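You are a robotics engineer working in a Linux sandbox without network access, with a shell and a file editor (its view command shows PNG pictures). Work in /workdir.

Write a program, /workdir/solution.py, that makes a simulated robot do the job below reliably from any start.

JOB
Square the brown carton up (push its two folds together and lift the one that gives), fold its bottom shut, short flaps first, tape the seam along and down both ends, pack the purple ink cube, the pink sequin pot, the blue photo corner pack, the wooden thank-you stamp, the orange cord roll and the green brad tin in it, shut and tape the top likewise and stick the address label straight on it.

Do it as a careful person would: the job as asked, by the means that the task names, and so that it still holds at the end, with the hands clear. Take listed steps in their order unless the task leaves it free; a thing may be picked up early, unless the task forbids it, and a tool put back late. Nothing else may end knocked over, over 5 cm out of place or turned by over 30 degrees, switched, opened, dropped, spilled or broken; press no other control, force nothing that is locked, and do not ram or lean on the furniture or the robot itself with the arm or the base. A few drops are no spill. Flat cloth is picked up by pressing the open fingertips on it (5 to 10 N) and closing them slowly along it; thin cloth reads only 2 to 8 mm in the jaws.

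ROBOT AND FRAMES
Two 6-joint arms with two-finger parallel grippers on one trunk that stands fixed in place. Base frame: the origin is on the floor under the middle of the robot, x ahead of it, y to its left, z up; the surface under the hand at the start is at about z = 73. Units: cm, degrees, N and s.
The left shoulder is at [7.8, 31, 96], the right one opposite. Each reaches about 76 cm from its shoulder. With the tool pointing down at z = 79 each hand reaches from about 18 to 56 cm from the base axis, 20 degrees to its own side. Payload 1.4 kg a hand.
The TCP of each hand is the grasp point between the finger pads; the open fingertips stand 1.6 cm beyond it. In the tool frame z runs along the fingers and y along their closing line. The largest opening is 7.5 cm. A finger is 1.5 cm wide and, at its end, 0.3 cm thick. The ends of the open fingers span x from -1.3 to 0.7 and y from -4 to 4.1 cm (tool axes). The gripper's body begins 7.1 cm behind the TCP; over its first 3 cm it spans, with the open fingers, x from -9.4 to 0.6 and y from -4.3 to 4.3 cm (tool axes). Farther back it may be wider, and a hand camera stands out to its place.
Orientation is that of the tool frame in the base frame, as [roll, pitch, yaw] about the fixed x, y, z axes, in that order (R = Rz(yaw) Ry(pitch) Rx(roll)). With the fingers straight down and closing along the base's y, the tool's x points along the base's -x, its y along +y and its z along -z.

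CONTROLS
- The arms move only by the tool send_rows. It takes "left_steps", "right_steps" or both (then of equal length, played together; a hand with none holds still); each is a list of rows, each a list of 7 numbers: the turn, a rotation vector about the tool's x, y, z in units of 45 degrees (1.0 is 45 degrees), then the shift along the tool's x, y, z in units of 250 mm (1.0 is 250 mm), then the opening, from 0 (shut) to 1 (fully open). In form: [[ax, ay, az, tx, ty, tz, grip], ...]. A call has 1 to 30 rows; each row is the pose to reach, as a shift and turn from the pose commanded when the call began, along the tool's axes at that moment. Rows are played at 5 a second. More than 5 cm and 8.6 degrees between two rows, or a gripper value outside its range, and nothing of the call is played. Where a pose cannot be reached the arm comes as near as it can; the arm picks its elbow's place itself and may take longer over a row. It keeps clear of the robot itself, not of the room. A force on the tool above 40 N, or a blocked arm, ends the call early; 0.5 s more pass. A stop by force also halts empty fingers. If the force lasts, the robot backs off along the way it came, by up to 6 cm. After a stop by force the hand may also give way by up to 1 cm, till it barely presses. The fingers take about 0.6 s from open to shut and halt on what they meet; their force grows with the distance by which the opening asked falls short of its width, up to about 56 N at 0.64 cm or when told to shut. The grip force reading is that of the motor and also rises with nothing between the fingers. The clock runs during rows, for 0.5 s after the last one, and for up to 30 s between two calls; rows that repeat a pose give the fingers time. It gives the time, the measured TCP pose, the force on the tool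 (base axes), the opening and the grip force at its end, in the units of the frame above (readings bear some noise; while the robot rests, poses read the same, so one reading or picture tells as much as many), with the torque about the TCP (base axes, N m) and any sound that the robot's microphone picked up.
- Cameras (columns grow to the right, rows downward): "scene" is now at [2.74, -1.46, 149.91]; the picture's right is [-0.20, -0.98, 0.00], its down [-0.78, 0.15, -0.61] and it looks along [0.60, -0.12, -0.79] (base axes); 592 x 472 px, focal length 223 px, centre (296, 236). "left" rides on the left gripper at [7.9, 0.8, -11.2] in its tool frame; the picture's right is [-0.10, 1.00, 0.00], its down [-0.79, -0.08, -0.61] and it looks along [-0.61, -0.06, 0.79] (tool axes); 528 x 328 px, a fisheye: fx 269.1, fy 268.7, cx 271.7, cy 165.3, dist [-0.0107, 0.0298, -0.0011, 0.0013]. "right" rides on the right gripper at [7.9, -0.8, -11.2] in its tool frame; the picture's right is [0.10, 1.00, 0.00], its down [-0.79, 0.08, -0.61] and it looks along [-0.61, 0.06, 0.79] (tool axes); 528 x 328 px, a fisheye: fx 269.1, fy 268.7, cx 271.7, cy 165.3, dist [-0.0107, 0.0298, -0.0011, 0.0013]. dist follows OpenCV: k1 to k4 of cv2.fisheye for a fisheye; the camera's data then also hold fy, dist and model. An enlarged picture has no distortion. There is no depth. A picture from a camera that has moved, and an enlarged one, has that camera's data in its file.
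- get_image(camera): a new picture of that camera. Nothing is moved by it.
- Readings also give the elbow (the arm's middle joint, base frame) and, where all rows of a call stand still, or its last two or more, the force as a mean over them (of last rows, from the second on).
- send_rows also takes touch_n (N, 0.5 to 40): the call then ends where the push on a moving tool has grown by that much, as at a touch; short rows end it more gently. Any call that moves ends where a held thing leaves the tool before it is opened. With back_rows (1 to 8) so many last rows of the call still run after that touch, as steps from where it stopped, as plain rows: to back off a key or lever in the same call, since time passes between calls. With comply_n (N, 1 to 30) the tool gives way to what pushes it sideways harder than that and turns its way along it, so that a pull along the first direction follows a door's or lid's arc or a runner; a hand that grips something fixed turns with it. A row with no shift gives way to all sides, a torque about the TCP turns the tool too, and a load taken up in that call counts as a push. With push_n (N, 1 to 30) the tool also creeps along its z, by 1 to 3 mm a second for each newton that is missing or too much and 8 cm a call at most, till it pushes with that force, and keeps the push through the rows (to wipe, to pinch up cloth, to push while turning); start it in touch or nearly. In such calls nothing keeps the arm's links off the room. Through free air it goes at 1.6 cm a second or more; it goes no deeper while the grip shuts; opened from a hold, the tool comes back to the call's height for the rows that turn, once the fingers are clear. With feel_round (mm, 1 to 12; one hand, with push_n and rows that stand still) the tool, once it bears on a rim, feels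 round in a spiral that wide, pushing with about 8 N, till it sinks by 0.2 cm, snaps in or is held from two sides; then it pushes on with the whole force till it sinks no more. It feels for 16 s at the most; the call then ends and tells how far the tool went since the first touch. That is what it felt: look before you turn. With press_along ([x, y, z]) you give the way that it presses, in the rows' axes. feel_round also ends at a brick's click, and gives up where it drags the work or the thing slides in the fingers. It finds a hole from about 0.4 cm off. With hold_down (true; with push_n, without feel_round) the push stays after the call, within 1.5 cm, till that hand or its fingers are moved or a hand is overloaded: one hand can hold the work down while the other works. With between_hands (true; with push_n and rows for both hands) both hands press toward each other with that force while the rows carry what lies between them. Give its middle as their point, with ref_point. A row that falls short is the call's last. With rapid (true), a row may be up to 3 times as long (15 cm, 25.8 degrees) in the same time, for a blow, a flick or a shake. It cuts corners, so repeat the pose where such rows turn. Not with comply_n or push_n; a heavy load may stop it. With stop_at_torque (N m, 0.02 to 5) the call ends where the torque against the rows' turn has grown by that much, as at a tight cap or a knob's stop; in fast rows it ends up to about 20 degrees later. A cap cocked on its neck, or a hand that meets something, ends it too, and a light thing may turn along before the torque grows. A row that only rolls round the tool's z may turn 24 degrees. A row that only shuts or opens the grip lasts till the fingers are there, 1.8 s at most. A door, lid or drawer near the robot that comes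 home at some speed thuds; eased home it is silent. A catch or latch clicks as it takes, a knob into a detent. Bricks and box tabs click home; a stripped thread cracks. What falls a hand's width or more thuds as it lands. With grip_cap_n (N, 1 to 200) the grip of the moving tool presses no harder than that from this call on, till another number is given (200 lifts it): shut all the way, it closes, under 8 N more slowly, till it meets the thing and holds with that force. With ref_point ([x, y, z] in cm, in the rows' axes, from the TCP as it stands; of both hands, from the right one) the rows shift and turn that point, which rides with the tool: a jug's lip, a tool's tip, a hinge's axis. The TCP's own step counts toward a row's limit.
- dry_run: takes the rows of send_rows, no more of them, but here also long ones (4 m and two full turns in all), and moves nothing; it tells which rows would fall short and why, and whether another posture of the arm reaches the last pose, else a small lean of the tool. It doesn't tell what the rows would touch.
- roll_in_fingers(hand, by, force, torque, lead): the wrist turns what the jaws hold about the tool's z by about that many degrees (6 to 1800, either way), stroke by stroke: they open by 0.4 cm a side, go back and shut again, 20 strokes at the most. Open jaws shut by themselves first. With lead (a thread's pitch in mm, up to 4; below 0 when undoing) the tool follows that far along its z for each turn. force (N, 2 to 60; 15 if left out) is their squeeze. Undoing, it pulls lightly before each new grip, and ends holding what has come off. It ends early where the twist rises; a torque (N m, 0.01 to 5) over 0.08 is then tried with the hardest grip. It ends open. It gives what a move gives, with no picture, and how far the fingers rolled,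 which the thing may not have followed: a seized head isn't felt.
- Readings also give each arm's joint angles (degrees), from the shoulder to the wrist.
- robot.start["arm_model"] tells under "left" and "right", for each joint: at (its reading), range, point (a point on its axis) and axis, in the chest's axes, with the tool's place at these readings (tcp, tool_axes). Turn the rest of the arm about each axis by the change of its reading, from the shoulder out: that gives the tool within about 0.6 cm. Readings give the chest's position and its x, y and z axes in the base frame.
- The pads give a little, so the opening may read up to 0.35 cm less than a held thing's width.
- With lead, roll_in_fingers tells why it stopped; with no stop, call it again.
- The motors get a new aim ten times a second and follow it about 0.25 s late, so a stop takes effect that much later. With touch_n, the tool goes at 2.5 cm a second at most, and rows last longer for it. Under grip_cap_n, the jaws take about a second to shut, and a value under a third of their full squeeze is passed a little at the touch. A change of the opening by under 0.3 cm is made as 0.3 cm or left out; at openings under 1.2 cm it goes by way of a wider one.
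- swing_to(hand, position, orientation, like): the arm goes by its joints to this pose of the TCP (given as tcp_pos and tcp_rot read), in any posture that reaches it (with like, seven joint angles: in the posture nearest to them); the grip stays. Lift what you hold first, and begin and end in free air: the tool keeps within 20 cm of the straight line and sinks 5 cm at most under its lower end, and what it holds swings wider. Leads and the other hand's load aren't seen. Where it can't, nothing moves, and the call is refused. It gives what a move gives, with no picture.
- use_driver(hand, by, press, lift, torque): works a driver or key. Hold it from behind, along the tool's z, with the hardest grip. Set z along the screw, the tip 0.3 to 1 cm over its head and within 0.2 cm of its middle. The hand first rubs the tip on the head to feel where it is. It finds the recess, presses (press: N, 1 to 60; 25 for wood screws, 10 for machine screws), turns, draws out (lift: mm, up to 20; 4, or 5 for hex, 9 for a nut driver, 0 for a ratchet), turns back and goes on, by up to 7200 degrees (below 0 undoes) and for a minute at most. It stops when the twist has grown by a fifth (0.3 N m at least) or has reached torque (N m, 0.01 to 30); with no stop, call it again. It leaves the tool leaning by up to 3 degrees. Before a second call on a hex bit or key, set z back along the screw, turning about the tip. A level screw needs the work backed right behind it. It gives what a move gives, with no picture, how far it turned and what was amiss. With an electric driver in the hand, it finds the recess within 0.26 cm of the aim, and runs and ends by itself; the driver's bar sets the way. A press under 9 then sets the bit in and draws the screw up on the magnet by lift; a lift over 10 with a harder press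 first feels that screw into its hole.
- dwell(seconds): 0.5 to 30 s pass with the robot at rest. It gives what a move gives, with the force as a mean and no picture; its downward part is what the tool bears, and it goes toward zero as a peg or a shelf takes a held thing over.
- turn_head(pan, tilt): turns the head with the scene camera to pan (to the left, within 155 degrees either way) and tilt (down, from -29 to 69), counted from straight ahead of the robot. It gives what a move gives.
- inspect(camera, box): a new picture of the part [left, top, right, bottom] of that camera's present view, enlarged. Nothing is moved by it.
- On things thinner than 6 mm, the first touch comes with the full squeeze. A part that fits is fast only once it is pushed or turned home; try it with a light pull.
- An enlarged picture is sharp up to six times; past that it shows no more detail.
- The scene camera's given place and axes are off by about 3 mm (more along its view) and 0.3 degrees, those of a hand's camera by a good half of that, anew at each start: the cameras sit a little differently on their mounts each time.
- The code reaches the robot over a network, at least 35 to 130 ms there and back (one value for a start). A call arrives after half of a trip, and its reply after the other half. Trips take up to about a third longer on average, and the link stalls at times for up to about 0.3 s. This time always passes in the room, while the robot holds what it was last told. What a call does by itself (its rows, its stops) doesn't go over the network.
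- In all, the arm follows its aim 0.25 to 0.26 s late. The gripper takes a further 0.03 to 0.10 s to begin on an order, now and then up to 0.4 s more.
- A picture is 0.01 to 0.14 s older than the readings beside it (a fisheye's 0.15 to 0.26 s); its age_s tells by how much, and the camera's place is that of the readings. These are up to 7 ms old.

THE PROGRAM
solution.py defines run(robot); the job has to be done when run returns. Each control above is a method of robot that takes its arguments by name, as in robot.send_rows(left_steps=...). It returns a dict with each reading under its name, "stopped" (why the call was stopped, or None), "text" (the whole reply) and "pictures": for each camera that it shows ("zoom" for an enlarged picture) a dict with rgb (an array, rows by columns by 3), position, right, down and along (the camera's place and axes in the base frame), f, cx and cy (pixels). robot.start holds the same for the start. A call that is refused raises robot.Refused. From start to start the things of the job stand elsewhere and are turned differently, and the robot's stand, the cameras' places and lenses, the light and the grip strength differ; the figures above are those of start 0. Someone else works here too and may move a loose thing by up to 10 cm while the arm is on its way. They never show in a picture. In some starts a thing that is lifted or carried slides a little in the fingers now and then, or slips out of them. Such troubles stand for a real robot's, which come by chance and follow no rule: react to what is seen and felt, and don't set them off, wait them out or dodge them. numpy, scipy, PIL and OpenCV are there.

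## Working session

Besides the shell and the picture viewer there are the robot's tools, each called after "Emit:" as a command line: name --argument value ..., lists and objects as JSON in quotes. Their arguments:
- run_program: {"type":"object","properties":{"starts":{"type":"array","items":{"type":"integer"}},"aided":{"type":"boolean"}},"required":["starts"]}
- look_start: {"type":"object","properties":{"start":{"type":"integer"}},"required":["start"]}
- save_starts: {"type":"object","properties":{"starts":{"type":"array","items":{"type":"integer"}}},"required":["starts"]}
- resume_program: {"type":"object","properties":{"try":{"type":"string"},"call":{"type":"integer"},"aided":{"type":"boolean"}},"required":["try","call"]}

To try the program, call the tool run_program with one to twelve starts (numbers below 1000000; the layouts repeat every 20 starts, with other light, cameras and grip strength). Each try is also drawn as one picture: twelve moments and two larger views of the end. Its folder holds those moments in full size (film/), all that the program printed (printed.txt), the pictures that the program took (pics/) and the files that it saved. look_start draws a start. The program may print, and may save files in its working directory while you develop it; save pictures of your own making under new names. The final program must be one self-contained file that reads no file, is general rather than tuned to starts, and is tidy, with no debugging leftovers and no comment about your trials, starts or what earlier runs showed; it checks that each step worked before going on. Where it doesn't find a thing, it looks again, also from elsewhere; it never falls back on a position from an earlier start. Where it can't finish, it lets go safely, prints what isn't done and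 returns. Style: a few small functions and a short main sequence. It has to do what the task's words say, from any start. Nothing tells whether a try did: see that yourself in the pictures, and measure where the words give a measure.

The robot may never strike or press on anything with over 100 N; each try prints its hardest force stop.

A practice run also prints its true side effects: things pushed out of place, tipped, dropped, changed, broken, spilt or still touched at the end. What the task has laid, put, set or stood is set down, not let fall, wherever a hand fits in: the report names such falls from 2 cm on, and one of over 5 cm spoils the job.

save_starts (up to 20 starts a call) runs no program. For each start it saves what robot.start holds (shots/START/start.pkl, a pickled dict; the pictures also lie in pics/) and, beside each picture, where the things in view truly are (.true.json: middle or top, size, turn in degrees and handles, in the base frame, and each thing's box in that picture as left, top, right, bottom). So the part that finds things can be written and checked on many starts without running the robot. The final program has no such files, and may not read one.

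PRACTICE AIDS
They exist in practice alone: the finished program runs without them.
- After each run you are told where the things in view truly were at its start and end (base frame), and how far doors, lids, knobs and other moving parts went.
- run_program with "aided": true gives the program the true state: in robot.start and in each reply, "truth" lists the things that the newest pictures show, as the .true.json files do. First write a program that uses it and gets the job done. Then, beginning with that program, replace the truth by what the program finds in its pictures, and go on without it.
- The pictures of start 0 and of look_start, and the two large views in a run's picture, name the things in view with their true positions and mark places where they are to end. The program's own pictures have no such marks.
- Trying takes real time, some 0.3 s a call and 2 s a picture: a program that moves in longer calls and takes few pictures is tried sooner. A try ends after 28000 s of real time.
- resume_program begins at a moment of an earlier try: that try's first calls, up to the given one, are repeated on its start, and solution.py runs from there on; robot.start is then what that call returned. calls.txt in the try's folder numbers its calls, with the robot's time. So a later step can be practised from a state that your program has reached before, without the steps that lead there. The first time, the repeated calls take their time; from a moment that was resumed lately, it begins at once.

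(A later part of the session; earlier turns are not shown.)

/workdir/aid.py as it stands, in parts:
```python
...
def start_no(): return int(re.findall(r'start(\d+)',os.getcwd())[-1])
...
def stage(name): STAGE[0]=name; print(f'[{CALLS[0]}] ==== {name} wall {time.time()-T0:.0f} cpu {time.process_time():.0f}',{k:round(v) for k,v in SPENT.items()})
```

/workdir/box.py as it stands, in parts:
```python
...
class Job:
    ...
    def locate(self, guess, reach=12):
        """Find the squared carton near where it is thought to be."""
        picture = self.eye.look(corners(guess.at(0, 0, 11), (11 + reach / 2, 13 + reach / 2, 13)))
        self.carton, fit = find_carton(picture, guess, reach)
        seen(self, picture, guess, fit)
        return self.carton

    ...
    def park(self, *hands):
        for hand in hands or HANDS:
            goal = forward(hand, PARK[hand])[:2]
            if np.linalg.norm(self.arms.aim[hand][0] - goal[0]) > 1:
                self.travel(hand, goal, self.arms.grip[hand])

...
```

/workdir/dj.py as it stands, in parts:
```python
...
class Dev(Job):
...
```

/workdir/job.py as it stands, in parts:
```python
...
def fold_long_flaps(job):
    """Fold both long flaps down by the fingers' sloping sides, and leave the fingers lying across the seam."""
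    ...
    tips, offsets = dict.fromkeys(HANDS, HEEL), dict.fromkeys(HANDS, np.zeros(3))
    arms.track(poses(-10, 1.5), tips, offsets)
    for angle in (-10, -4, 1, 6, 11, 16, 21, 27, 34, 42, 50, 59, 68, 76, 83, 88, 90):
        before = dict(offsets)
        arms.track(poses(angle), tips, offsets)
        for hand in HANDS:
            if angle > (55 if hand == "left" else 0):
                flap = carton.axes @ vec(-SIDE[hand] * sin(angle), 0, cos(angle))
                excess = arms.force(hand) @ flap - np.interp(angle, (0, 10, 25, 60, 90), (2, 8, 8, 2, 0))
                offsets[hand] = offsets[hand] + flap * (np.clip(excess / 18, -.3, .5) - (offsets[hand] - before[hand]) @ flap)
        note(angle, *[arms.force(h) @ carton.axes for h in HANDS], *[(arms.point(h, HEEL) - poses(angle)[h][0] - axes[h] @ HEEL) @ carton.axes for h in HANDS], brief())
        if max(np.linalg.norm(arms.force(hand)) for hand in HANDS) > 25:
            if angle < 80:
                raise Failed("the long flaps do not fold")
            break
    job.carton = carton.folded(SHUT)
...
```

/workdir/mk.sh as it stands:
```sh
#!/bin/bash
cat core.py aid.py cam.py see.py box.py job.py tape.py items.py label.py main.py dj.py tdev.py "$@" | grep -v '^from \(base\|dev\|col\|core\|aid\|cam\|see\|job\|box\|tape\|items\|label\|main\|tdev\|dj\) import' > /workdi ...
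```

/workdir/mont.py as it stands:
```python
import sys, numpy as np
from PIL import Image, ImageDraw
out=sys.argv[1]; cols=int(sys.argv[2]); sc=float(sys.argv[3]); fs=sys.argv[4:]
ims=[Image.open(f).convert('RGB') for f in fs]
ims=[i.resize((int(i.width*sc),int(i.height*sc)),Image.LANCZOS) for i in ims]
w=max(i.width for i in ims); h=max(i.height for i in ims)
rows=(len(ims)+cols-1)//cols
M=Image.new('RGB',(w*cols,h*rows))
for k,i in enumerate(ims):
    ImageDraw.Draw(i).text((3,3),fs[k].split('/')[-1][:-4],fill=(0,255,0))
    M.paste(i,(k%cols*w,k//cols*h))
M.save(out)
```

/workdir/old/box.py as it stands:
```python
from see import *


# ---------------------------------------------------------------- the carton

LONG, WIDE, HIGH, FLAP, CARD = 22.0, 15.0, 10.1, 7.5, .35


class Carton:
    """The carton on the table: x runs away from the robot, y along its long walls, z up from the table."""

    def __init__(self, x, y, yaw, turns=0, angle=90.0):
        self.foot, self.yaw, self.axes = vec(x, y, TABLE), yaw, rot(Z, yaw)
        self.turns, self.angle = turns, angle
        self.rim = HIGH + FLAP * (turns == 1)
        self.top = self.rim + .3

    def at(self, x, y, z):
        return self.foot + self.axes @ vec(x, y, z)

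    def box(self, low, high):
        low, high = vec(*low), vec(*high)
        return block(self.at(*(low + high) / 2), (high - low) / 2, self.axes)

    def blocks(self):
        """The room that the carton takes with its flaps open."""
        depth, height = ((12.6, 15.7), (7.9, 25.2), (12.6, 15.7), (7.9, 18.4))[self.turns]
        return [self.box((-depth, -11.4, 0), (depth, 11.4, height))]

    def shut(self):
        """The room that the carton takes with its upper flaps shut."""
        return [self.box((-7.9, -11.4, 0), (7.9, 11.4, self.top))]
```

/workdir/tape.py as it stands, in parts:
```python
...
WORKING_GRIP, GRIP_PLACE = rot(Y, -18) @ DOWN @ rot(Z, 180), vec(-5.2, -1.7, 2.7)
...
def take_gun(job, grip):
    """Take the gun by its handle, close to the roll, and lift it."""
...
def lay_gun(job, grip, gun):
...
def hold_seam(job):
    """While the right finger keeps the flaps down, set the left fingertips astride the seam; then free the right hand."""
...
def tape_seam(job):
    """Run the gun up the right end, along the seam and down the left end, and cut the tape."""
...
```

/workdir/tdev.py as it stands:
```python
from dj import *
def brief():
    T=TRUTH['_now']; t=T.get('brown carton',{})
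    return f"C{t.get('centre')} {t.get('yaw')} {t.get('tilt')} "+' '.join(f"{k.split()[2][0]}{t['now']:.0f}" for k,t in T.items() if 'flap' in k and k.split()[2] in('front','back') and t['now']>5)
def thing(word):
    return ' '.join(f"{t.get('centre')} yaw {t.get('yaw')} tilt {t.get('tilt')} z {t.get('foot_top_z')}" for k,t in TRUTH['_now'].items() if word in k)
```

Emit:
resume_program --try "091_start1" --call 467 --aided true

```text
start 1: the program ran to its end; ended at 1057 s after 34 calls; force stops 0; side effects: swap carton back top is still touched; swap carton front top is still touched; picture: runs/094_start1/film.png
truly, at the start (base frame, cm): brown carton middle [41.7, -12.7, 73.2], turned -106.0 degrees; purple ink cube middle [35.2, 30.9, 74.6], turned -102.0 degrees; brown carton inside top [37.4, -11.5, 80.8], turned -106.0 degrees; pink sequin pot middle [34.1, 23.4, 74.8], turned -97.0 degrees; blue photo corner pack middle [33.0, 15.9, 74.7], turned -101.0 degrees; wooden thank-you stamp middle [42.7, 29.8, 74.7], turned -96.0 degrees; orange cord roll middle [41.6, 22.3, 74.9], turned -100.0 degrees; green brad tin middle [40.5, 14.8, 74.5], turned -95.0 degrees; address label middle [55.6, 11.2, 80.5], turned -80.0 degrees; brown carton left bottom flap middle [34.5, -7.0, 73.8], turned to 0.0 degrees (shut 90.0, open 0.0); brown carton front bottom flap middle [33.2, -10.2, 73.2], turned to 0.0 degrees (shut 90.0, open 0.0); brown carton left wall middle [42.7, -9.3, 73.8], turned to 2.0 degrees (shut 90.0, open 0.0); brown carton back bottom flap middle [29.0, -24.6, 74.1], turned to 0.0 degrees (shut 90.0, open 0.0); supplies tray middle [37.9, 22.8, 73.5], turned -98.0 degrees; brown carton back wall middle [37.5, -27.1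, 74.1], turned to 178.0 degrees (shut 90.0, open 0.0); brown carton left top flap middle [50.8, -11.7, 73.8], turned to 0.0 degrees (shut 90.0, open 0.0)
truly, at the end (base frame, cm): brown carton middle [48.4, -13.2, 78.2], turned -51.0 degrees; address label middle [55.6, 11.2, 80.5], turned -80.0 degrees; brown carton left top flap middle [37.9, -12.4, 82.7], turned to 92.9 degrees (shut 90.0, open 0.0); brown carton front top flap middle [45.4, -15.6, 83.3], turned to 90.3 degrees (shut 90.0, open 0.0); brown carton back top flap middle [39.6, -20.7, 83.3], turned to 90.6 degrees (shut 90.0, open 0.0); brown carton left wall middle [35.5, -9.5, 78.2], turned to 88.9 degrees (shut 90.0, open 0.0); brown carton back wall middle [36.6, -23.1, 78.2], turned to 91.1 degrees (shut 90.0, open 0.0); brown carton right top flap middle [47.1, -24.0, 82.6], turned to 94.5 degrees (shut 90.0, open 0.0); brown carton back bottom flap middle [39.6, -20.7, 73.2], turned to 90.0 degrees (shut 90.0, open 0.0); brown carton right wall middle [49.6, -26.9, 78.2], turned to 88.9 degrees (shut 90.0, open 0.0); label feeder middle [58.2, 11.6, 76.7], turned -80.0 degrees; carton leaflet middle [74.7, -21.8, 86.3], turned -90.0 degrees; teal tape gun middle [34.1, -63.0, 75.9], turned 27.0 degrees; supplies tray middle [38.3, 22.9, 73.5], turned -97.0 degrees
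truly, parts that move: brown carton left bottom flap turns from 90 (shut) to 0 (open) degrees: 0 at the start, 0 to 0 on the way, 0 at the end; brown carton front bottom flap turns from 90 (shut) to 0 (open) degrees: 0 at the start, 0 to 90 on the way, 90 at the end; brown carton left wall turns from 90 (shut) to 0 (open) degrees: 2 at the start, 2 to 88.9 on the way, 88.9 at the end; brown carton back bottom flap turns from 90 (shut) to 0 (open) degrees: 0 at the start, 0 to 90 on the way, 90 at the end; brown carton back wall turns from 90 (shut) to 0 (open) degrees: 178 at the start, 91.1 to 178 on the way, 91.1 at the end; brown carton left top flap turns from 90 (shut) to 0 (open) degrees: 0 at the start, 0 to 92.9 on the way, 92.9 at the end; window handle turns from 0 (shut) to 90 (open) degrees: 0 at the start, 0 to 0 on the way, 0 at the end; brown carton back top flap turns from 90 (shut) to 0 (open) degrees: -1.3 at the start, -1.3 to 90.6 on the way, 90.6 at the end
.6] [-1.2 -0.1  1.1] [ 0.3 -0.2  0.1] [-0.1  0.  -0.1] C[48.6, -13.3, 78.2] -52.0 90 f90 b90
[476] 11 [ 3.1 -3.2  0. ] [-2.1 -0.4  7.2] [ 0.3 -0.2  0.3] [-0.6  0.  -0. ] C[48.6, -13.3, 78.4] -52.0 91 f9 f90 b90
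[477] 16 [ 4.9 -2.5  1.6] [-2.6 -0.6 11.2] [ 0.5 -0.2  0.3] [-0.6  0.1  0.1] C[48.6, -13.3, 78.3] -52.0 90 b7 f12 f90 b90
[478] 21 [ 5.1 -2.1  1. ] [-3.6 -1.1 12. ] [ 0.4 -0.1  0.4] [-0.5  0.1  0.2] C[48.5, -13.3, 78.3] -52.0 90 b13 f17 f90 b90
[479] 27 [ 4.3 -2.5  2.2] [-1.2 -0.2 14.6] [-0.1 -0.1  0.4] [-0.   0.1  0.1] C[48.4, -13.3, 78.3] -51.0 90 b22 f25 f90 b90
[480] 34 [3.7 1.  3.9] [-3.9  0.1  7.1] [-0.2 -0.1  0.3] [0.3 0.1 0.1] C[48.4, -13.2, 78.2] -51.0 90 b32 f33 f90 b90
[481] 42 [1.4 1.4 5.3] [-1.9  1.4  7.3] [-0.4 -0.1  0.1] [0.5 0.1 0. ] C[48.4, -13.2, 78.2] -51.0 90 b41 f43 f90 b90
[482] 50 [0.3 2.  6.2] [-3.1  0.7  3. ] [-0.3 -0.1  0.1] [0.1 0.  0. ] C[48.4, -13.2, 78.2] -51.0 90 b45 f51 f90 b90
[483] 59 [2.3 2.7 6.1] [-4.1 -0.   4.9] [ 0.2 -0.4  0.4] [-0.6  0.1  0.1] C[48.4, -13.2, 78.2] -51.0 90 b47 f56 f90 b90
[484] 68 [2.8 0.8 9.6] [-5.8  0.3  6. ] [ 0.3 -0.4  0.7] [-1.5  0.2  0. ] C[48.4, -13.2, 78.2] -51.0 90 b51 f63 f90 b90
[485] 76 [ 6.3  2.2 11.3] [-5.4 -0.5  8.1] [ 0.6 -0.6  1.2] [-2.3  0.5 -0.1] C[48.4, -13.2, 78.2] -51.0 90 b56 f63 b90 f90
[486] 83 [ 2.6 -1.6  7.2] [-3.2  0.5 13.7] [ 0.4 -0.4  0.4] [-2.2  0.5 -0.1] C[48.4, -13.2, 78.2] -51.0 90 b72 f83 f90 b90
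[487] 88 [ 2.2 -2.3  8.8] [-2.1 -0.7 12.1] [ 0.3 -0.3  0.4] [-2.1  0.5 -0.2] C[48.4, -13.2, 78.2] -51.0 90 b88 f89 f90 b90
[488] 90 [ 2.1  2.3 12.6] [ 1.9 -1.7 17.1] [ 0.3 -0.2  0.4] [-2.1  0.5 -0.2] C[48.4, -13.2, 78.2] -51.0 90 b90 f90 f90 b90
[489]  C[48.4, -13.2, 78.2] yaw-51 tilt90 btf=90 ftf=90 ltf=90 rtf=90 fbf=90 bbf=90 rbf=90 w 88.9
[489] ==== hold wall 41 cpu 1 {'send_rows': 39, 'inspect': 1}
[490] easiest left (0, 34) margin 63.0 gap 3.7
[490] TIGHT way left -0.8 23
[495] press 0 [0. 0. 0.] [-0.1  0.1  0.4] [-1.6  2.9 13.2] C[48.4, -13.2, 78.2] -51.0 90 b90 f90 b90 f90
[496] press 6.2 [-0.9  1.3 -1.4] [-0.1  0.2  0.2] [-2.   4.3 19.8] C[48.4, -13.2, 78.2] -51.0 90 b90 f90 b90 f90
[497] press 7.7 [-1.2  1.6 -1.7] [-0.2  0.2  0.1] [-2.5  4.5 21.4] C[48.4, -13.2, 78.2] -51.0 90 b90 f90 b90 f90
[501]  C[48.4, -13.2, 78.2] yaw-51 tilt90 ltf=93 ftf=90 btf=91 fbf=90 rtf=94 bbf=90 rbf=90 w 88.9
[501] carton [ 41.9 -18.4] 39.2 skew 1.2 [93. 95. 97. 97.] fit 71.5 moved [-0.1  0.1  2.2] err [-0.6 -0.4  0.2]
[501] ==== end wall 83 cpu 2 {'send_rows': 79, 'inspect': 2}
```

```bash
cd /workdir && grep -n "^\[467\]" runs/094_start1/printed.txt | head -3; python3 - <<'E'
s=open('job.py').read()
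s=s.replace('''                offsets[hand] = offsets[hand] + flap * (np.clip(excess / 18, -.3, .5) - (offsets[hand] - before[hand]) @ flap)''','''                easing = np.clip((excess - np.clip(excess, -2.5, 2.5)) / 14, -.25, .5)
                offsets[hand] = offsets[hand] + flap * (easing - (offsets[hand] - before[hand]) @ flap)''')
s=s.replace("(0, 10, 25, 60, 90), (2, 8, 8, 2, 0))","(0, 10, 25, 60, 90), (3, 9, 9, 1, -1))")
import numpy as np
open('job.py','w').write(s)
E
cat > t3.py <<'E'
from tdev import *
def run(robot):
    job=Dev(robot,'091',467)
    home=pickle.load(open(f'/workdir/rooms/{start_no()}.pkl','rb'))['room']['gun']
    stage("long"); fold_long_flaps(job)
    stage("hold"); hold_seam(job)
    stand = job.room.gun
    stage("gun"); take_gun(job, WORKING_GRIP)
    stage("tape"); tape_seam(job)
    stage("lay"); lay_gun(job, WORKING_GRIP, stand)
    job.park()
    job.locate(job.carton)
    stage("end")
E
./mk.sh t3.py
```

```text
1:[467] -12.0
2:[467] ==== long wall 0 cpu 1 {}
3:[467] easiest right (8, -4) margin 13.0 gap 12.3
```

Emit:
resume_program --try "091_start1" --call 467 --aided true

```text
start 1: the program ran to its end; ended at 1171 s after 111 calls; force stops 0; side effects: none; picture: runs/095_start1/film.png
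truly, at the start (base frame, cm): brown carton middle [41.7, -12.7, 73.2], turned -106.0 degrees; purple ink cube middle [35.2, 30.9, 74.6], turned -102.0 degrees; brown carton inside top [37.4, -11.5, 80.8], turned -106.0 degrees; pink sequin pot middle [34.1, 23.4, 74.8], turned -97.0 degrees; blue photo corner pack middle [33.0, 15.9, 74.7], turned -101.0 degrees; wooden thank-you stamp middle [42.7, 29.8, 74.7], turned -96.0 degrees; orange cord roll middle [41.6, 22.3, 74.9], turned -100.0 degrees; green brad tin middle [40.5, 14.8, 74.5], turned -95.0 degrees; address label middle [55.6, 11.2, 80.5], turned -80.0 degrees; brown carton left bottom flap middle [34.5, -7.0, 73.8], turned to 0.0 degrees (shut 90.0, open 0.0); brown carton front bottom flap middle [33.2, -10.2, 73.2], turned to 0.0 degrees (shut 90.0, open 0.0); brown carton left wall middle [42.7, -9.3, 73.8], turned to 2.0 degrees (shut 90.0, open 0.0); brown carton back bottom flap middle [29.0, -24.6, 74.1], turned to 0.0 degrees (shut 90.0, open 0.0); supplies tray middle [37.9, 22.8, 73.5], turned -98.0 degrees; brown carton back wall middle [37.5, -27.1, 74.1], turned to 178.0 degrees (shut 90.0, open 0.0); brown carton left top flap middle [50.8, -11.7, 73.8], turned to 0.0 degrees (shut 90.0, open 0.0)
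truly, at the end (base frame, cm): brown carton middle [48.4, -13.5, 78.2], turned -51.0 degrees; address label middle [55.6, 11.2, 80.5], turned -80.0 degrees; window handle middle [39.4, 52.9, 110.7], turned to 0.0 degrees (shut 0.0, open 90.0); supplies tray middle [38.3, 22.9, 73.5], turned -97.0 degrees; teal tape gun middle [34.7, -62.5, 75.9], turned 27.0 degrees; brown carton back wall middle [36.6, -23.3, 78.2], turned to 91.1 degrees (shut 90.0, open 0.0); brown carton back top flap middle [39.5, -20.9, 83.3], turned to 90.3 degrees (shut 90.0, open 0.0)
truly, parts that move: brown carton left bottom flap turns from 90 (shut) to 0 (open) degrees: 0 at the start, 0 to 0 on the way, 0 at the end; brown carton front bottom flap turns from 90 (shut) to 0 (open) degrees: 0 at the start, 0 to 90 on the way, 90 at the end; brown carton left wall turns from 90 (shut) to 0 (open) degrees: 2 at the start, 2 to 89 on the way, 88.9 at the end; brown carton back bottom flap turns from 90 (shut) to 0 (open) degrees: 0 at the start, 0 to 90.1 on the way, 90 at the end; brown carton back wall turns from 90 (shut) to 0 (open) degrees: 178 at the start, 91.1 to 178 on the way, 91.1 at the end; brown carton left top flap turns from 90 (shut) to 0 (open) degrees: 0 at the start, 0 to 93.6 on the way, 92.1 at the end; window handle turns from 0 (shut) to 90 (open) degrees: 0 at the start, 0 to 0 on the way, 0 at the end; brown carton back top flap turns from 90 (shut) to 0 (open) degrees: -1.3 at the start, -1.3 to 90.6 on the way, 90.3 at the end
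[ 0.2 -0.2 -0.4] true [-0.2  7.9  1.3] F [-0. -1.  7.] heard: rip C[48.3, -13.4, 78.2] -51.0 90 f9
[550] 9.0 1.2 err [ 0.  -0.1 -0.4] true [-0.5  9.3  1.3] F [-0. -1.  7.] heard: rip C[48.3, -13.4, 78.2] -51.0 90 f9
[551] 10.2 1.2 err [ 0.  -0.4 -0.4] true [-0.8 10.   1.4] F [-0. -1.  8.] C[48.3, -13.4, 78.2] -51.0 90 f9
[552] 10.8 1.2 err [-0.3 -0.7 -0.2] true [-0.9 10.5  1.3] F [-1. -1.  1.] C[48.3, -13.4, 78.2] -51.0 90 f9
[553] 11.5 2.2 err [-0.1 -0.  -0.1] true [-0.7 11.9  2.3] F [0. 1. 2.] C[48.3, -13.4, 78.2] -51.0 90 f9
[554] 14 2 err [-0.1 -0.2 -0.2] true [-0.8 14.3  2. ] F [-1. -1.  0.] C[48.3, -13.4, 78.2] -51.0 90 f9
[555] 14 -0.7 err [-0.1 -0.2  0.1] true [-0.7 14.3 -0.3] F [0. 0. 2.] C[48.3, -13.4, 78.2] -51.0 90 f9
[556] 12.6 -0.7 err [-0.6 -1.   0.4] true [-1.1 12.3 -0.1] F [1. 4. 1.] C[48.3, -13.4, 78.2] -51.0 90 f9
[557] 12.6 -0.7 err [-0.4 -1.3  0.4] true [-0.9 12.4 -0.3] F [-2.  6.  2.] heard: rip C[48.3, -13.4, 78.2] -51.0 90 f9
[558] 12.6 -1.4 err [-0.1 -1.3  0. ] true [-0.6 12.4 -1.2] F [1. 7. 1.] C[48.3, -13.4, 78.2] -51.0 90 f9
[559] 12.6 -2.1 err [-0.2 -1.3  0. ] true [-0.7 12.5 -2. ] F [-0.  5.  1.] heard: rip C[48.3, -13.4, 78.2] -51.0 90 f9
[560] 12.6 -2.8 err [-0.1 -1.2  0. ] true [-0.7 12.5 -2.7] F [0. 6. 1.] C[48.4, -13.4, 78.2] -51.0 90 f9
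[561] 12.6 -3.5 err [-0.  -1.3 -0.1] true [-0.6 12.3 -3.5] F [-1.  5.  2.] C[48.4, -13.4, 78.2] -51.0 90 f9
[562] 12.6 -4.2 err [ 0.  -1.2 -0.1] true [-0.5 12.4 -4.2] F [-0.  5.  1.] heard: rip C[48.4, -13.4, 78.2] -51.0 90 f9
[563] 12.6 -4.9 err [-0.  -1.2  0. ] true [-0.5 12.4 -4.8] F [-0.  5.  1.] C[48.4, -13.4, 78.2] -51.0 90 f9
[564] 12.6 -4.9 err [ 0.1 -1.3  0.1] true [-0.4 12.3 -4.7] F [ 1.  6. -2.] C[48.4, -13.4, 78.2] -51.0 90 f9
[565] 12.6 -4.9 err [ 0.2 -1.3  0.1] true [-0.2 12.5 -4.7] F [2. 7. 0.] heard: snap C[48.4, -13.5, 78.2] -51.0 90 f9
[566] 13.1 -4.9 err [ 0.8  0.  -0.4] true [ 0.2 13.8 -5.1] F [-1. -2.  1.] C[48.4, -13.5, 78.2] -51.0 90 f9
[567] 15.6 -4.9 err [ 0.4  0.2 -0.1] true [-0.1 16.5 -4.9] F [-1. -1.  1.] C[48.4, -13.5, 78.2] -51.0 90 f9
[568] 15.6 4 err [-0.  -0.1 -0.1] true [-0.7 16.3  4. ] F [ 1. -0. -1.] C[48.4, -13.5, 78.2] -51.0 90 f9
[569] ==== lay wall 291 cpu 4 {'send_rows': 281, 'inspect': 4}
[569] TIGHT way right 0.6 0
[578]  C[48.4, -13.5, 78.2] yaw-51 tilt90 btf=90 w 88.9
[578] carton [ 41.9 -18.7] 39.4 skew 1.5 [118.  64.  85.  97.] fit 75.6 moved [ 0.2 -0.1 -0.2] err [-0.5 -0.3  0.4]
[578] ==== end wall 336 cpu 5 {'send_rows': 325, 'inspect': 5}
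```

```bash
cd /workdir; cut -c1-150 runs/095_start1/printed.txt | head -75
```

```text
[467] ==== long wall 0 cpu 1 {}
[467] easiest right (8, -4) margin 13.0 gap 12.3
[472] -10 [ 0.2 -0.   1. ] [-0.5  0.4  1. ] [0.1 0.2 0. ] [-0.1  0.1 -0.1] C[49.0, -12.8, 78.2] -53.0 90 f90 b90
[473] -4 [0.2 2.8 1.7] [-0.8  1.5 -1.3] [ 0.4  0.1 -0.1] [ 0.1 -0.2 -0.1] C[49.0, -12.8, 78.2] -53.0 90 f90 b90
[474] 1 [0.9 1.6 0. ] [-2.   1.2 -0.2] [ 0.2 -0.1 -0. ] [ 0.  -0.1 -0. ] C[48.7, -13.3, 78.2] -52.0 90 f90 b90
[475] 6 [ 1.2 -1.3  0.6] [-1.6  1.3  3.2] [ 0.3 -0.2  0.1] [-0.2  0.  -0. ] C[48.6, -13.5, 78.2] -52.0 90 f90 b90
[476] 11 [ 3.4 -1.5  1.7] [-3.2 -0.2  3. ] [ 0.3 -0.1  0.2] [-0.5  0.1  0.1] C[48.5, -13.4, 78.3] -52.0 90 f8 f90 b90
[477] 16 [3.6 0.6 2.7] [-1.9 -0.5  9.1] [ 0.4 -0.1  0.2] [-0.6  0.   0.2] C[48.5, -13.4, 78.3] -52.0 90 b7 f12 f90 b90
[478] 21 [ 5.4 -2.   1.6] [-2.6 -1.4 12.8] [ 0.4 -0.1  0.4] [-0.6  0.1  0.2] C[48.5, -13.4, 78.3] -52.0 90 b12 f16 f90 b90
[479] 27 [ 4.8 -1.3  2.2] [-1.1  0.3 14.5] [-0.1 -0.1  0.4] [-0.1  0.1  0.1] C[48.4, -13.5, 78.4] -52.0 91 b24 f25 f90 b90
[480] 34 [3.7 2.1 5.3] [-0.4  0.3  9.5] [-0.2 -0.   0.2] [ 0.5  0.1 -0. ] C[48.3, -13.4, 78.2] -51.0 90 b34 f32 b90 f90
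[481] 42 [1.7 1.9 5.2] [-2.   1.3  6. ] [-0.3 -0.1  0.1] [0.4 0.1 0. ] C[48.3, -13.4, 78.2] -51.0 90 b41 f42 f90 b90
[482] 50 [0.9 1.8 5.6] [-4.4  1.7  4.8] [-0.4 -0.1  0. ] [ 0.  -0.   0.1] C[48.3, -13.4, 78.2] -51.0 90 b45 f51 f90 b90
[483] 59 [2.  2.  5.9] [-6.3  0.3  4.8] [ 0.1 -0.4  0.4] [-0.7  0.   0.2] C[48.3, -13.4, 78.2] -51.0 90 b48 f56 f90 b90
[484] 68 [3.1 0.9 6.9] [-5.1  1.   6. ] [ 0.2 -0.5  0.7] [-1.5  0.2  0.1] C[48.3, -13.4, 78.2] -51.0 90 b51 f63 f90 b90
[485] 76 [3.4 0.7 8.4] [-5.1 -0.1  9.4] [ 0.2 -0.5  0.9] [-1.9  0.4  0. ] C[48.3, -13.4, 78.2] -51.0 90 b59 f69 f90 b90
[486] 83 [ 3.4 -0.3  7.1] [-4.6  0.2 10.2] [-0.1 -0.3  0.4] [-1.7  0.4 -0.1] C[48.3, -13.4, 78.2] -51.0 90 b77 f85 f90 b90
[487] 88 [ 3.1 -0.3  8.7] [-3.5 -0.3  9. ] [-0.2 -0.2  0.4] [-1.6  0.3 -0.2] C[48.3, -13.4, 78.2] -51.0 90 b88 f90 f90 b90
[488] 90 [ 1.9  2.5 12.3] [-1.6 -0.2 12.3] [-0.2 -0.3  0.5] [-1.6  0.3 -0.2] C[48.3, -13.4, 78.2] -51.0 90 b90 f90 f90 b90
[488] ==== hold wall 39 cpu 1 {'send_rows': 38}
[489] easiest left (0, 34) margin 63.0 gap 3.7
[489] TIGHT way left -0.6 23
[494] press 0 [ 0. -0.  0.] [-0.   0.1  0.5] [-2.7  3.3 10.3] C[48.3, -13.4, 78.2] -51.0 90 b90 f90 b90 f90
[495] press 7.0 [-1.   1.4 -1.6] [-0.1  0.2  0.2] [-3.   4.2 19.7] C[48.3, -13.4, 78.2] -51.0 90 b90 f90 b90 f90
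[496] press 8.6 [-1.3  1.8 -1.9] [-0.1  0.2  0.1] [-3.3  5.2 22.4] C[48.3, -13.4, 78.2] -51.0 90 b90 f90 b90 f90
[500]  C[48.3, -13.4, 78.2] yaw-51 tilt90 ltf=93 ftf=90 btf=91 fbf=90 rtf=95 bbf=90 rbf=90 w 88.9
[500] carton [ 41.7 -18.5] 39.6 skew -0.0 [91. 96. 92. 96.] fit 73.5 moved [-0.3 -0.   2.6] err [-0.6 -0.3  0.6]
[500] ==== gun wall 85 cpu 2 {'send_rows': 82, 'inspect': 1}
[505] gun 2.2
[507] ==== tape wall 112 cpu 2 {'send_rows': 106, 'inspect': 3}
[510] -15 2 err [-0.   0.2  0.4] true [ -1.1 -15.1   0.9] F [ 1. -1.  1.] C[48.3, -13.4, 78.2] -51.0 90 f9
[511] pose [-0.3 -1.2 -2.  -0.1  3.6  0.6] 79.0
[511] roller seen [ -1.7 -15.1   0.8] true [ -1.1 -15.1   0.9]
[512] -15 -4.8 err [-0.1  0.2  0.3] true [  0.  -14.9  -4.4] F [-1.  0.  1.] C[48.3, -13.4, 78.2] -51.0 90 f9
[513] -14 -4.8 err [-0.1  0.3 -0.2] true [  0.1 -13.8  -5. ] F [ 0. -3. -1.] C[48.3, -13.4, 78.2] -51.0 90 f9
[514] -12.6 -4.8 err [-0.   0.1 -0.2] true [  0.1 -12.9  -5. ] F [ 1. -5.  0.] heard: rip C[48.3, -13.4, 78.2] -51.0 90 f9
[515] -12.6 -4.8 err [ 0.   0.5 -0.2] true [  0.3 -12.9  -4.9] F [ 0. -7.  1.] C[48.3, -13.4, 78.2] -51.0 90 f9
[516] -12.6 -4.8 err [ 0.   0.3 -0.1] true [  0.3 -12.7  -4.8] F [ 0. -9.  1.] C[48.3, -13.4, 78.2] -51.0 90 f9
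[517] -12.6 -4.0 err [-0.   0.3 -0.1] true [  0.3 -12.7  -4. ] F [ 1. -6. -2.] C[48.3, -13.4, 78.2] -51.0 90 f9
[518] -12.6 -3.2 err [-0.   0.3 -0.1] true [  0.3 -12.7  -3.3] F [-0. -7. -2.] heard: rip C[48.3, -13.4, 78.2] -51.0 90 f9
[519] -12.6 -2.4 err [-0.   0.3 -0. ] true [  0.3 -12.7  -2.4] F [ 1. -6. -1.] C[48.3, -13.4, 78.2] -51.0 90 f9
[520] -12.6 -1.6 err [-0.   0.3 -0.1] true [  0.3 -12.7  -1.6] F [-0. -7. -1.] heard: rip C[48.3, -13.4, 78.2] -51.0 90 f9
[521] -12.6 -0.8 err [-0.   0.3 -0.1] true [  0.3 -12.7  -0.9] F [-0. -7. -1.] C[48.3, -13.4, 78.2] -51.0 90 f9
[522] -12.6 0 err [0.2 0.6 0.6] true [  0.5 -12.    0.7] F [-0.  0. -0.] C[48.3, -13.4, 78.2] -51.0 90 f9
[523] -12.6 2.8 err [-0.3  0.7 -0.1] true [ -0.  -11.6   2.7] F [ 0.  1. -1.] C[48.3, -13.4, 78.2] -51.0 90 f9
[524] -9.8 2.8 err [-0.2  0.7  0.1] true [-0.1 -9.   2.9] F [ 0. -2.  1.] C[48.3, -13.4, 78.2] -51.0 90 f9
[525] -9.8 1.2 err [-0.4  0.3 -0.1] true [-0.1 -9.2  1.3] F [-1. -2.  3.] heard: rip C[48.3, -13.4, 78.2] -51.0 90 f9
[526] -9.8 1.2 err [-0.1  0.2 -0.3] true [-0.  -9.3  1.2] F [-1.  2.  6.] C[48.3, -13.4, 78.2] -51.0 90 f9
[527] -8.6 1.2 err [ 0.2  0.1 -0.2] true [ 0.6 -8.1  1.3] F [ 0. -1.  6.] C[48.3, -13.4, 78.2] -51.0 90 f9
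[528] -7.2 1.2 err [ 0.1  0.  -0.2] true [ 0.2 -6.9  1.2] F [ 1. -2.  7.] heard: rip C[48.3, -13.4, 78.2] -51.0 90 f9
[529] -5.8 1.2 err [ 0.   0.2 -0.3] true [ 0.1 -5.5  1.2] F [ 1. -2.  8.] heard: rip C[48.3, -13.4, 78.2] -51.0 90 f9
[530] -4.4 1.2 err [ 0.1 -0.1 -0.3] true [ 0.2 -4.1  1.3] F [ 1. -2.  8.] C[48.3, -13.4, 78.2] -51.0 90 f9
[531] -3.0 1.2 err [ 0.1 -0.1 -0.3] true [ 0.3 -2.8  1.2] F [ 1. -2.  8.] heard: rip C[48.3, -13.4, 78.2] -51.0 90 f9
[532] -1.6 1.2 err [ 0.1 -0.1 -0.3] true [ 0.4 -1.4  1.3] F [ 0. -2.  9.] heard: rip C[48.3, -13.4, 78.2] -51.0 90 f9
[533] easiest left (6, -100, 52, -90) margin 29.0 gap 2.6
[533] TIGHT way left 0.9 23
[538] press 0 [ 0. -0.  0.] [-0.  -0.1  0.5] [1.9 1.  4. ] C[48.3, -13.4, 78.2] -51.0 90 f90 b91 f90 b90
[539] press 7.0 [ 0.1  1.  -1.7] [ 0.  -0.   0.2] [ 2.   3.  13.7] C[48.3, -13.4, 78.2] -51.0 90 f90 b91 f90 b90
[540] press 10.0 [ 0.2  1.5 -2.4] [-0.   0.   0.1] [-1.1  4.3 15.4] C[48.3, -13.4, 78.2] -51.0 90 f90 b91 f90 b90
[541] press 11.8 [ 0.2  1.8 -2.8] [-0.   0.   0.1] [ 1.3  3.6 18. ] C[48.3, -13.4, 78.2] -51.0 90 f90 b91 f90 b90
[542] -0.6 1.2 err [-0.4  0.6 -0.3] true [-0.5  0.4  1.3] F [ 1. -1.  7.] heard: rip C[48.3, -13.4, 78.2] -51.0 90 f9
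[543] 0.6 1.2 err [ 0.1  0.2 -0.4] true [0.2 1.3 1.3] F [ 1. -2.  9.] C[48.3, -13.4, 78.2] -51.0 90 f9
[544] 1.8 1.2 err [ 0.1 -0.3 -0.4] true [-0.   1.9  1.3] F [-0. -1. 10.] heard: rip C[48.3, -13.4, 78.2] -51.0 90 f9
[545] 3.0 1.2 err [ 0.2 -0.3 -0.4] true [0.2 3.1 1.3] F [ 1. -1.  8.] C[48.3, -13.4, 78.2] -51.0 90 f9
[546] 4.2 1.2 err [ 0.1  0.1 -0.4] true [0.  4.6 1.4] F [ 2. -1.  7.] heard: rip C[48.3, -13.4, 78.2] -51.0 90 f9
[547] 5.4 1.2 err [ 0.2 -0.1 -0.4] true [-0.   5.6  1.3] F [0. 0. 8.] heard: rip C[48.3, -13.4, 78.2] -51.0 90 f9
[548] 6.6 1.2 err [ 0.4 -0.2 -0.4] true [0.2 6.6 1.4] F [-0. -1.  7.] C[48.3, -13.4, 78.2] -51.0 90 f9
[549] 7.8 1.2 err [ 0.2 -0.2 -0.4] true [-0.2  7.9  1.3] F [-0. -1.  7.] heard: rip C[48.3, -13.4, 78.2] -51.0 90 f9
[550] 9.0 1.2 err [ 0.  -0.1 -0.4] true [-0.5  9.3  1.3] F [-0. -1.  7.] heard: rip C[48.3, -13.4, 78.2] -51.0 90 f9
[551] 10.2 1.2 err [ 0.  -0.4 -0.4] true [-0.8 10.   1.4] F [-0. -1.  8.] C[48.3, -13.4, 78.2] -51.0 90 f9
[552] 10.8 1.2 err [-0.3 -0.7 -0.2] true [-0.9 10.5  1.3] F [-1. -1.  1.] C[48.3, -13.4, 78.2] -51.0 90 f9
[553] 11.5 2.2 err [-0.1 -0.  -0.1] true [-0.7 11.9  2.3] F [0. 1. 2.] C[48.3, -13.4, 78.2] -51.0 90 f9
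[554] 14 2 err [-0.1 -0.2 -0.2] true [-0.8 14.3  2. ] F [-1. -1.  0.] C[48.3, -13.4, 78.2] -51.0 90 f9
[555] 14 -0.7 err [-0.1 -0.2  0.1] true [-0.7 14.3 -0.3] F [0. 0. 2.] C[48.3, -13.4, 78.2] -51.0 90 f9
[556] 12.6 -0.7 err [-0.6 -1.   0.4] true [-1.1 12.3 -0.1] F [1. 4. 1.] C[48.3, -13.4, 78.2] -51.0 90 f9
```

```bash
cd /workdir; python3 mont.py /tmp/m.png 2 1.1 $(ls runs/095_start1/pics/*zoom.png | tail -1)
```

```text
(no output)
```

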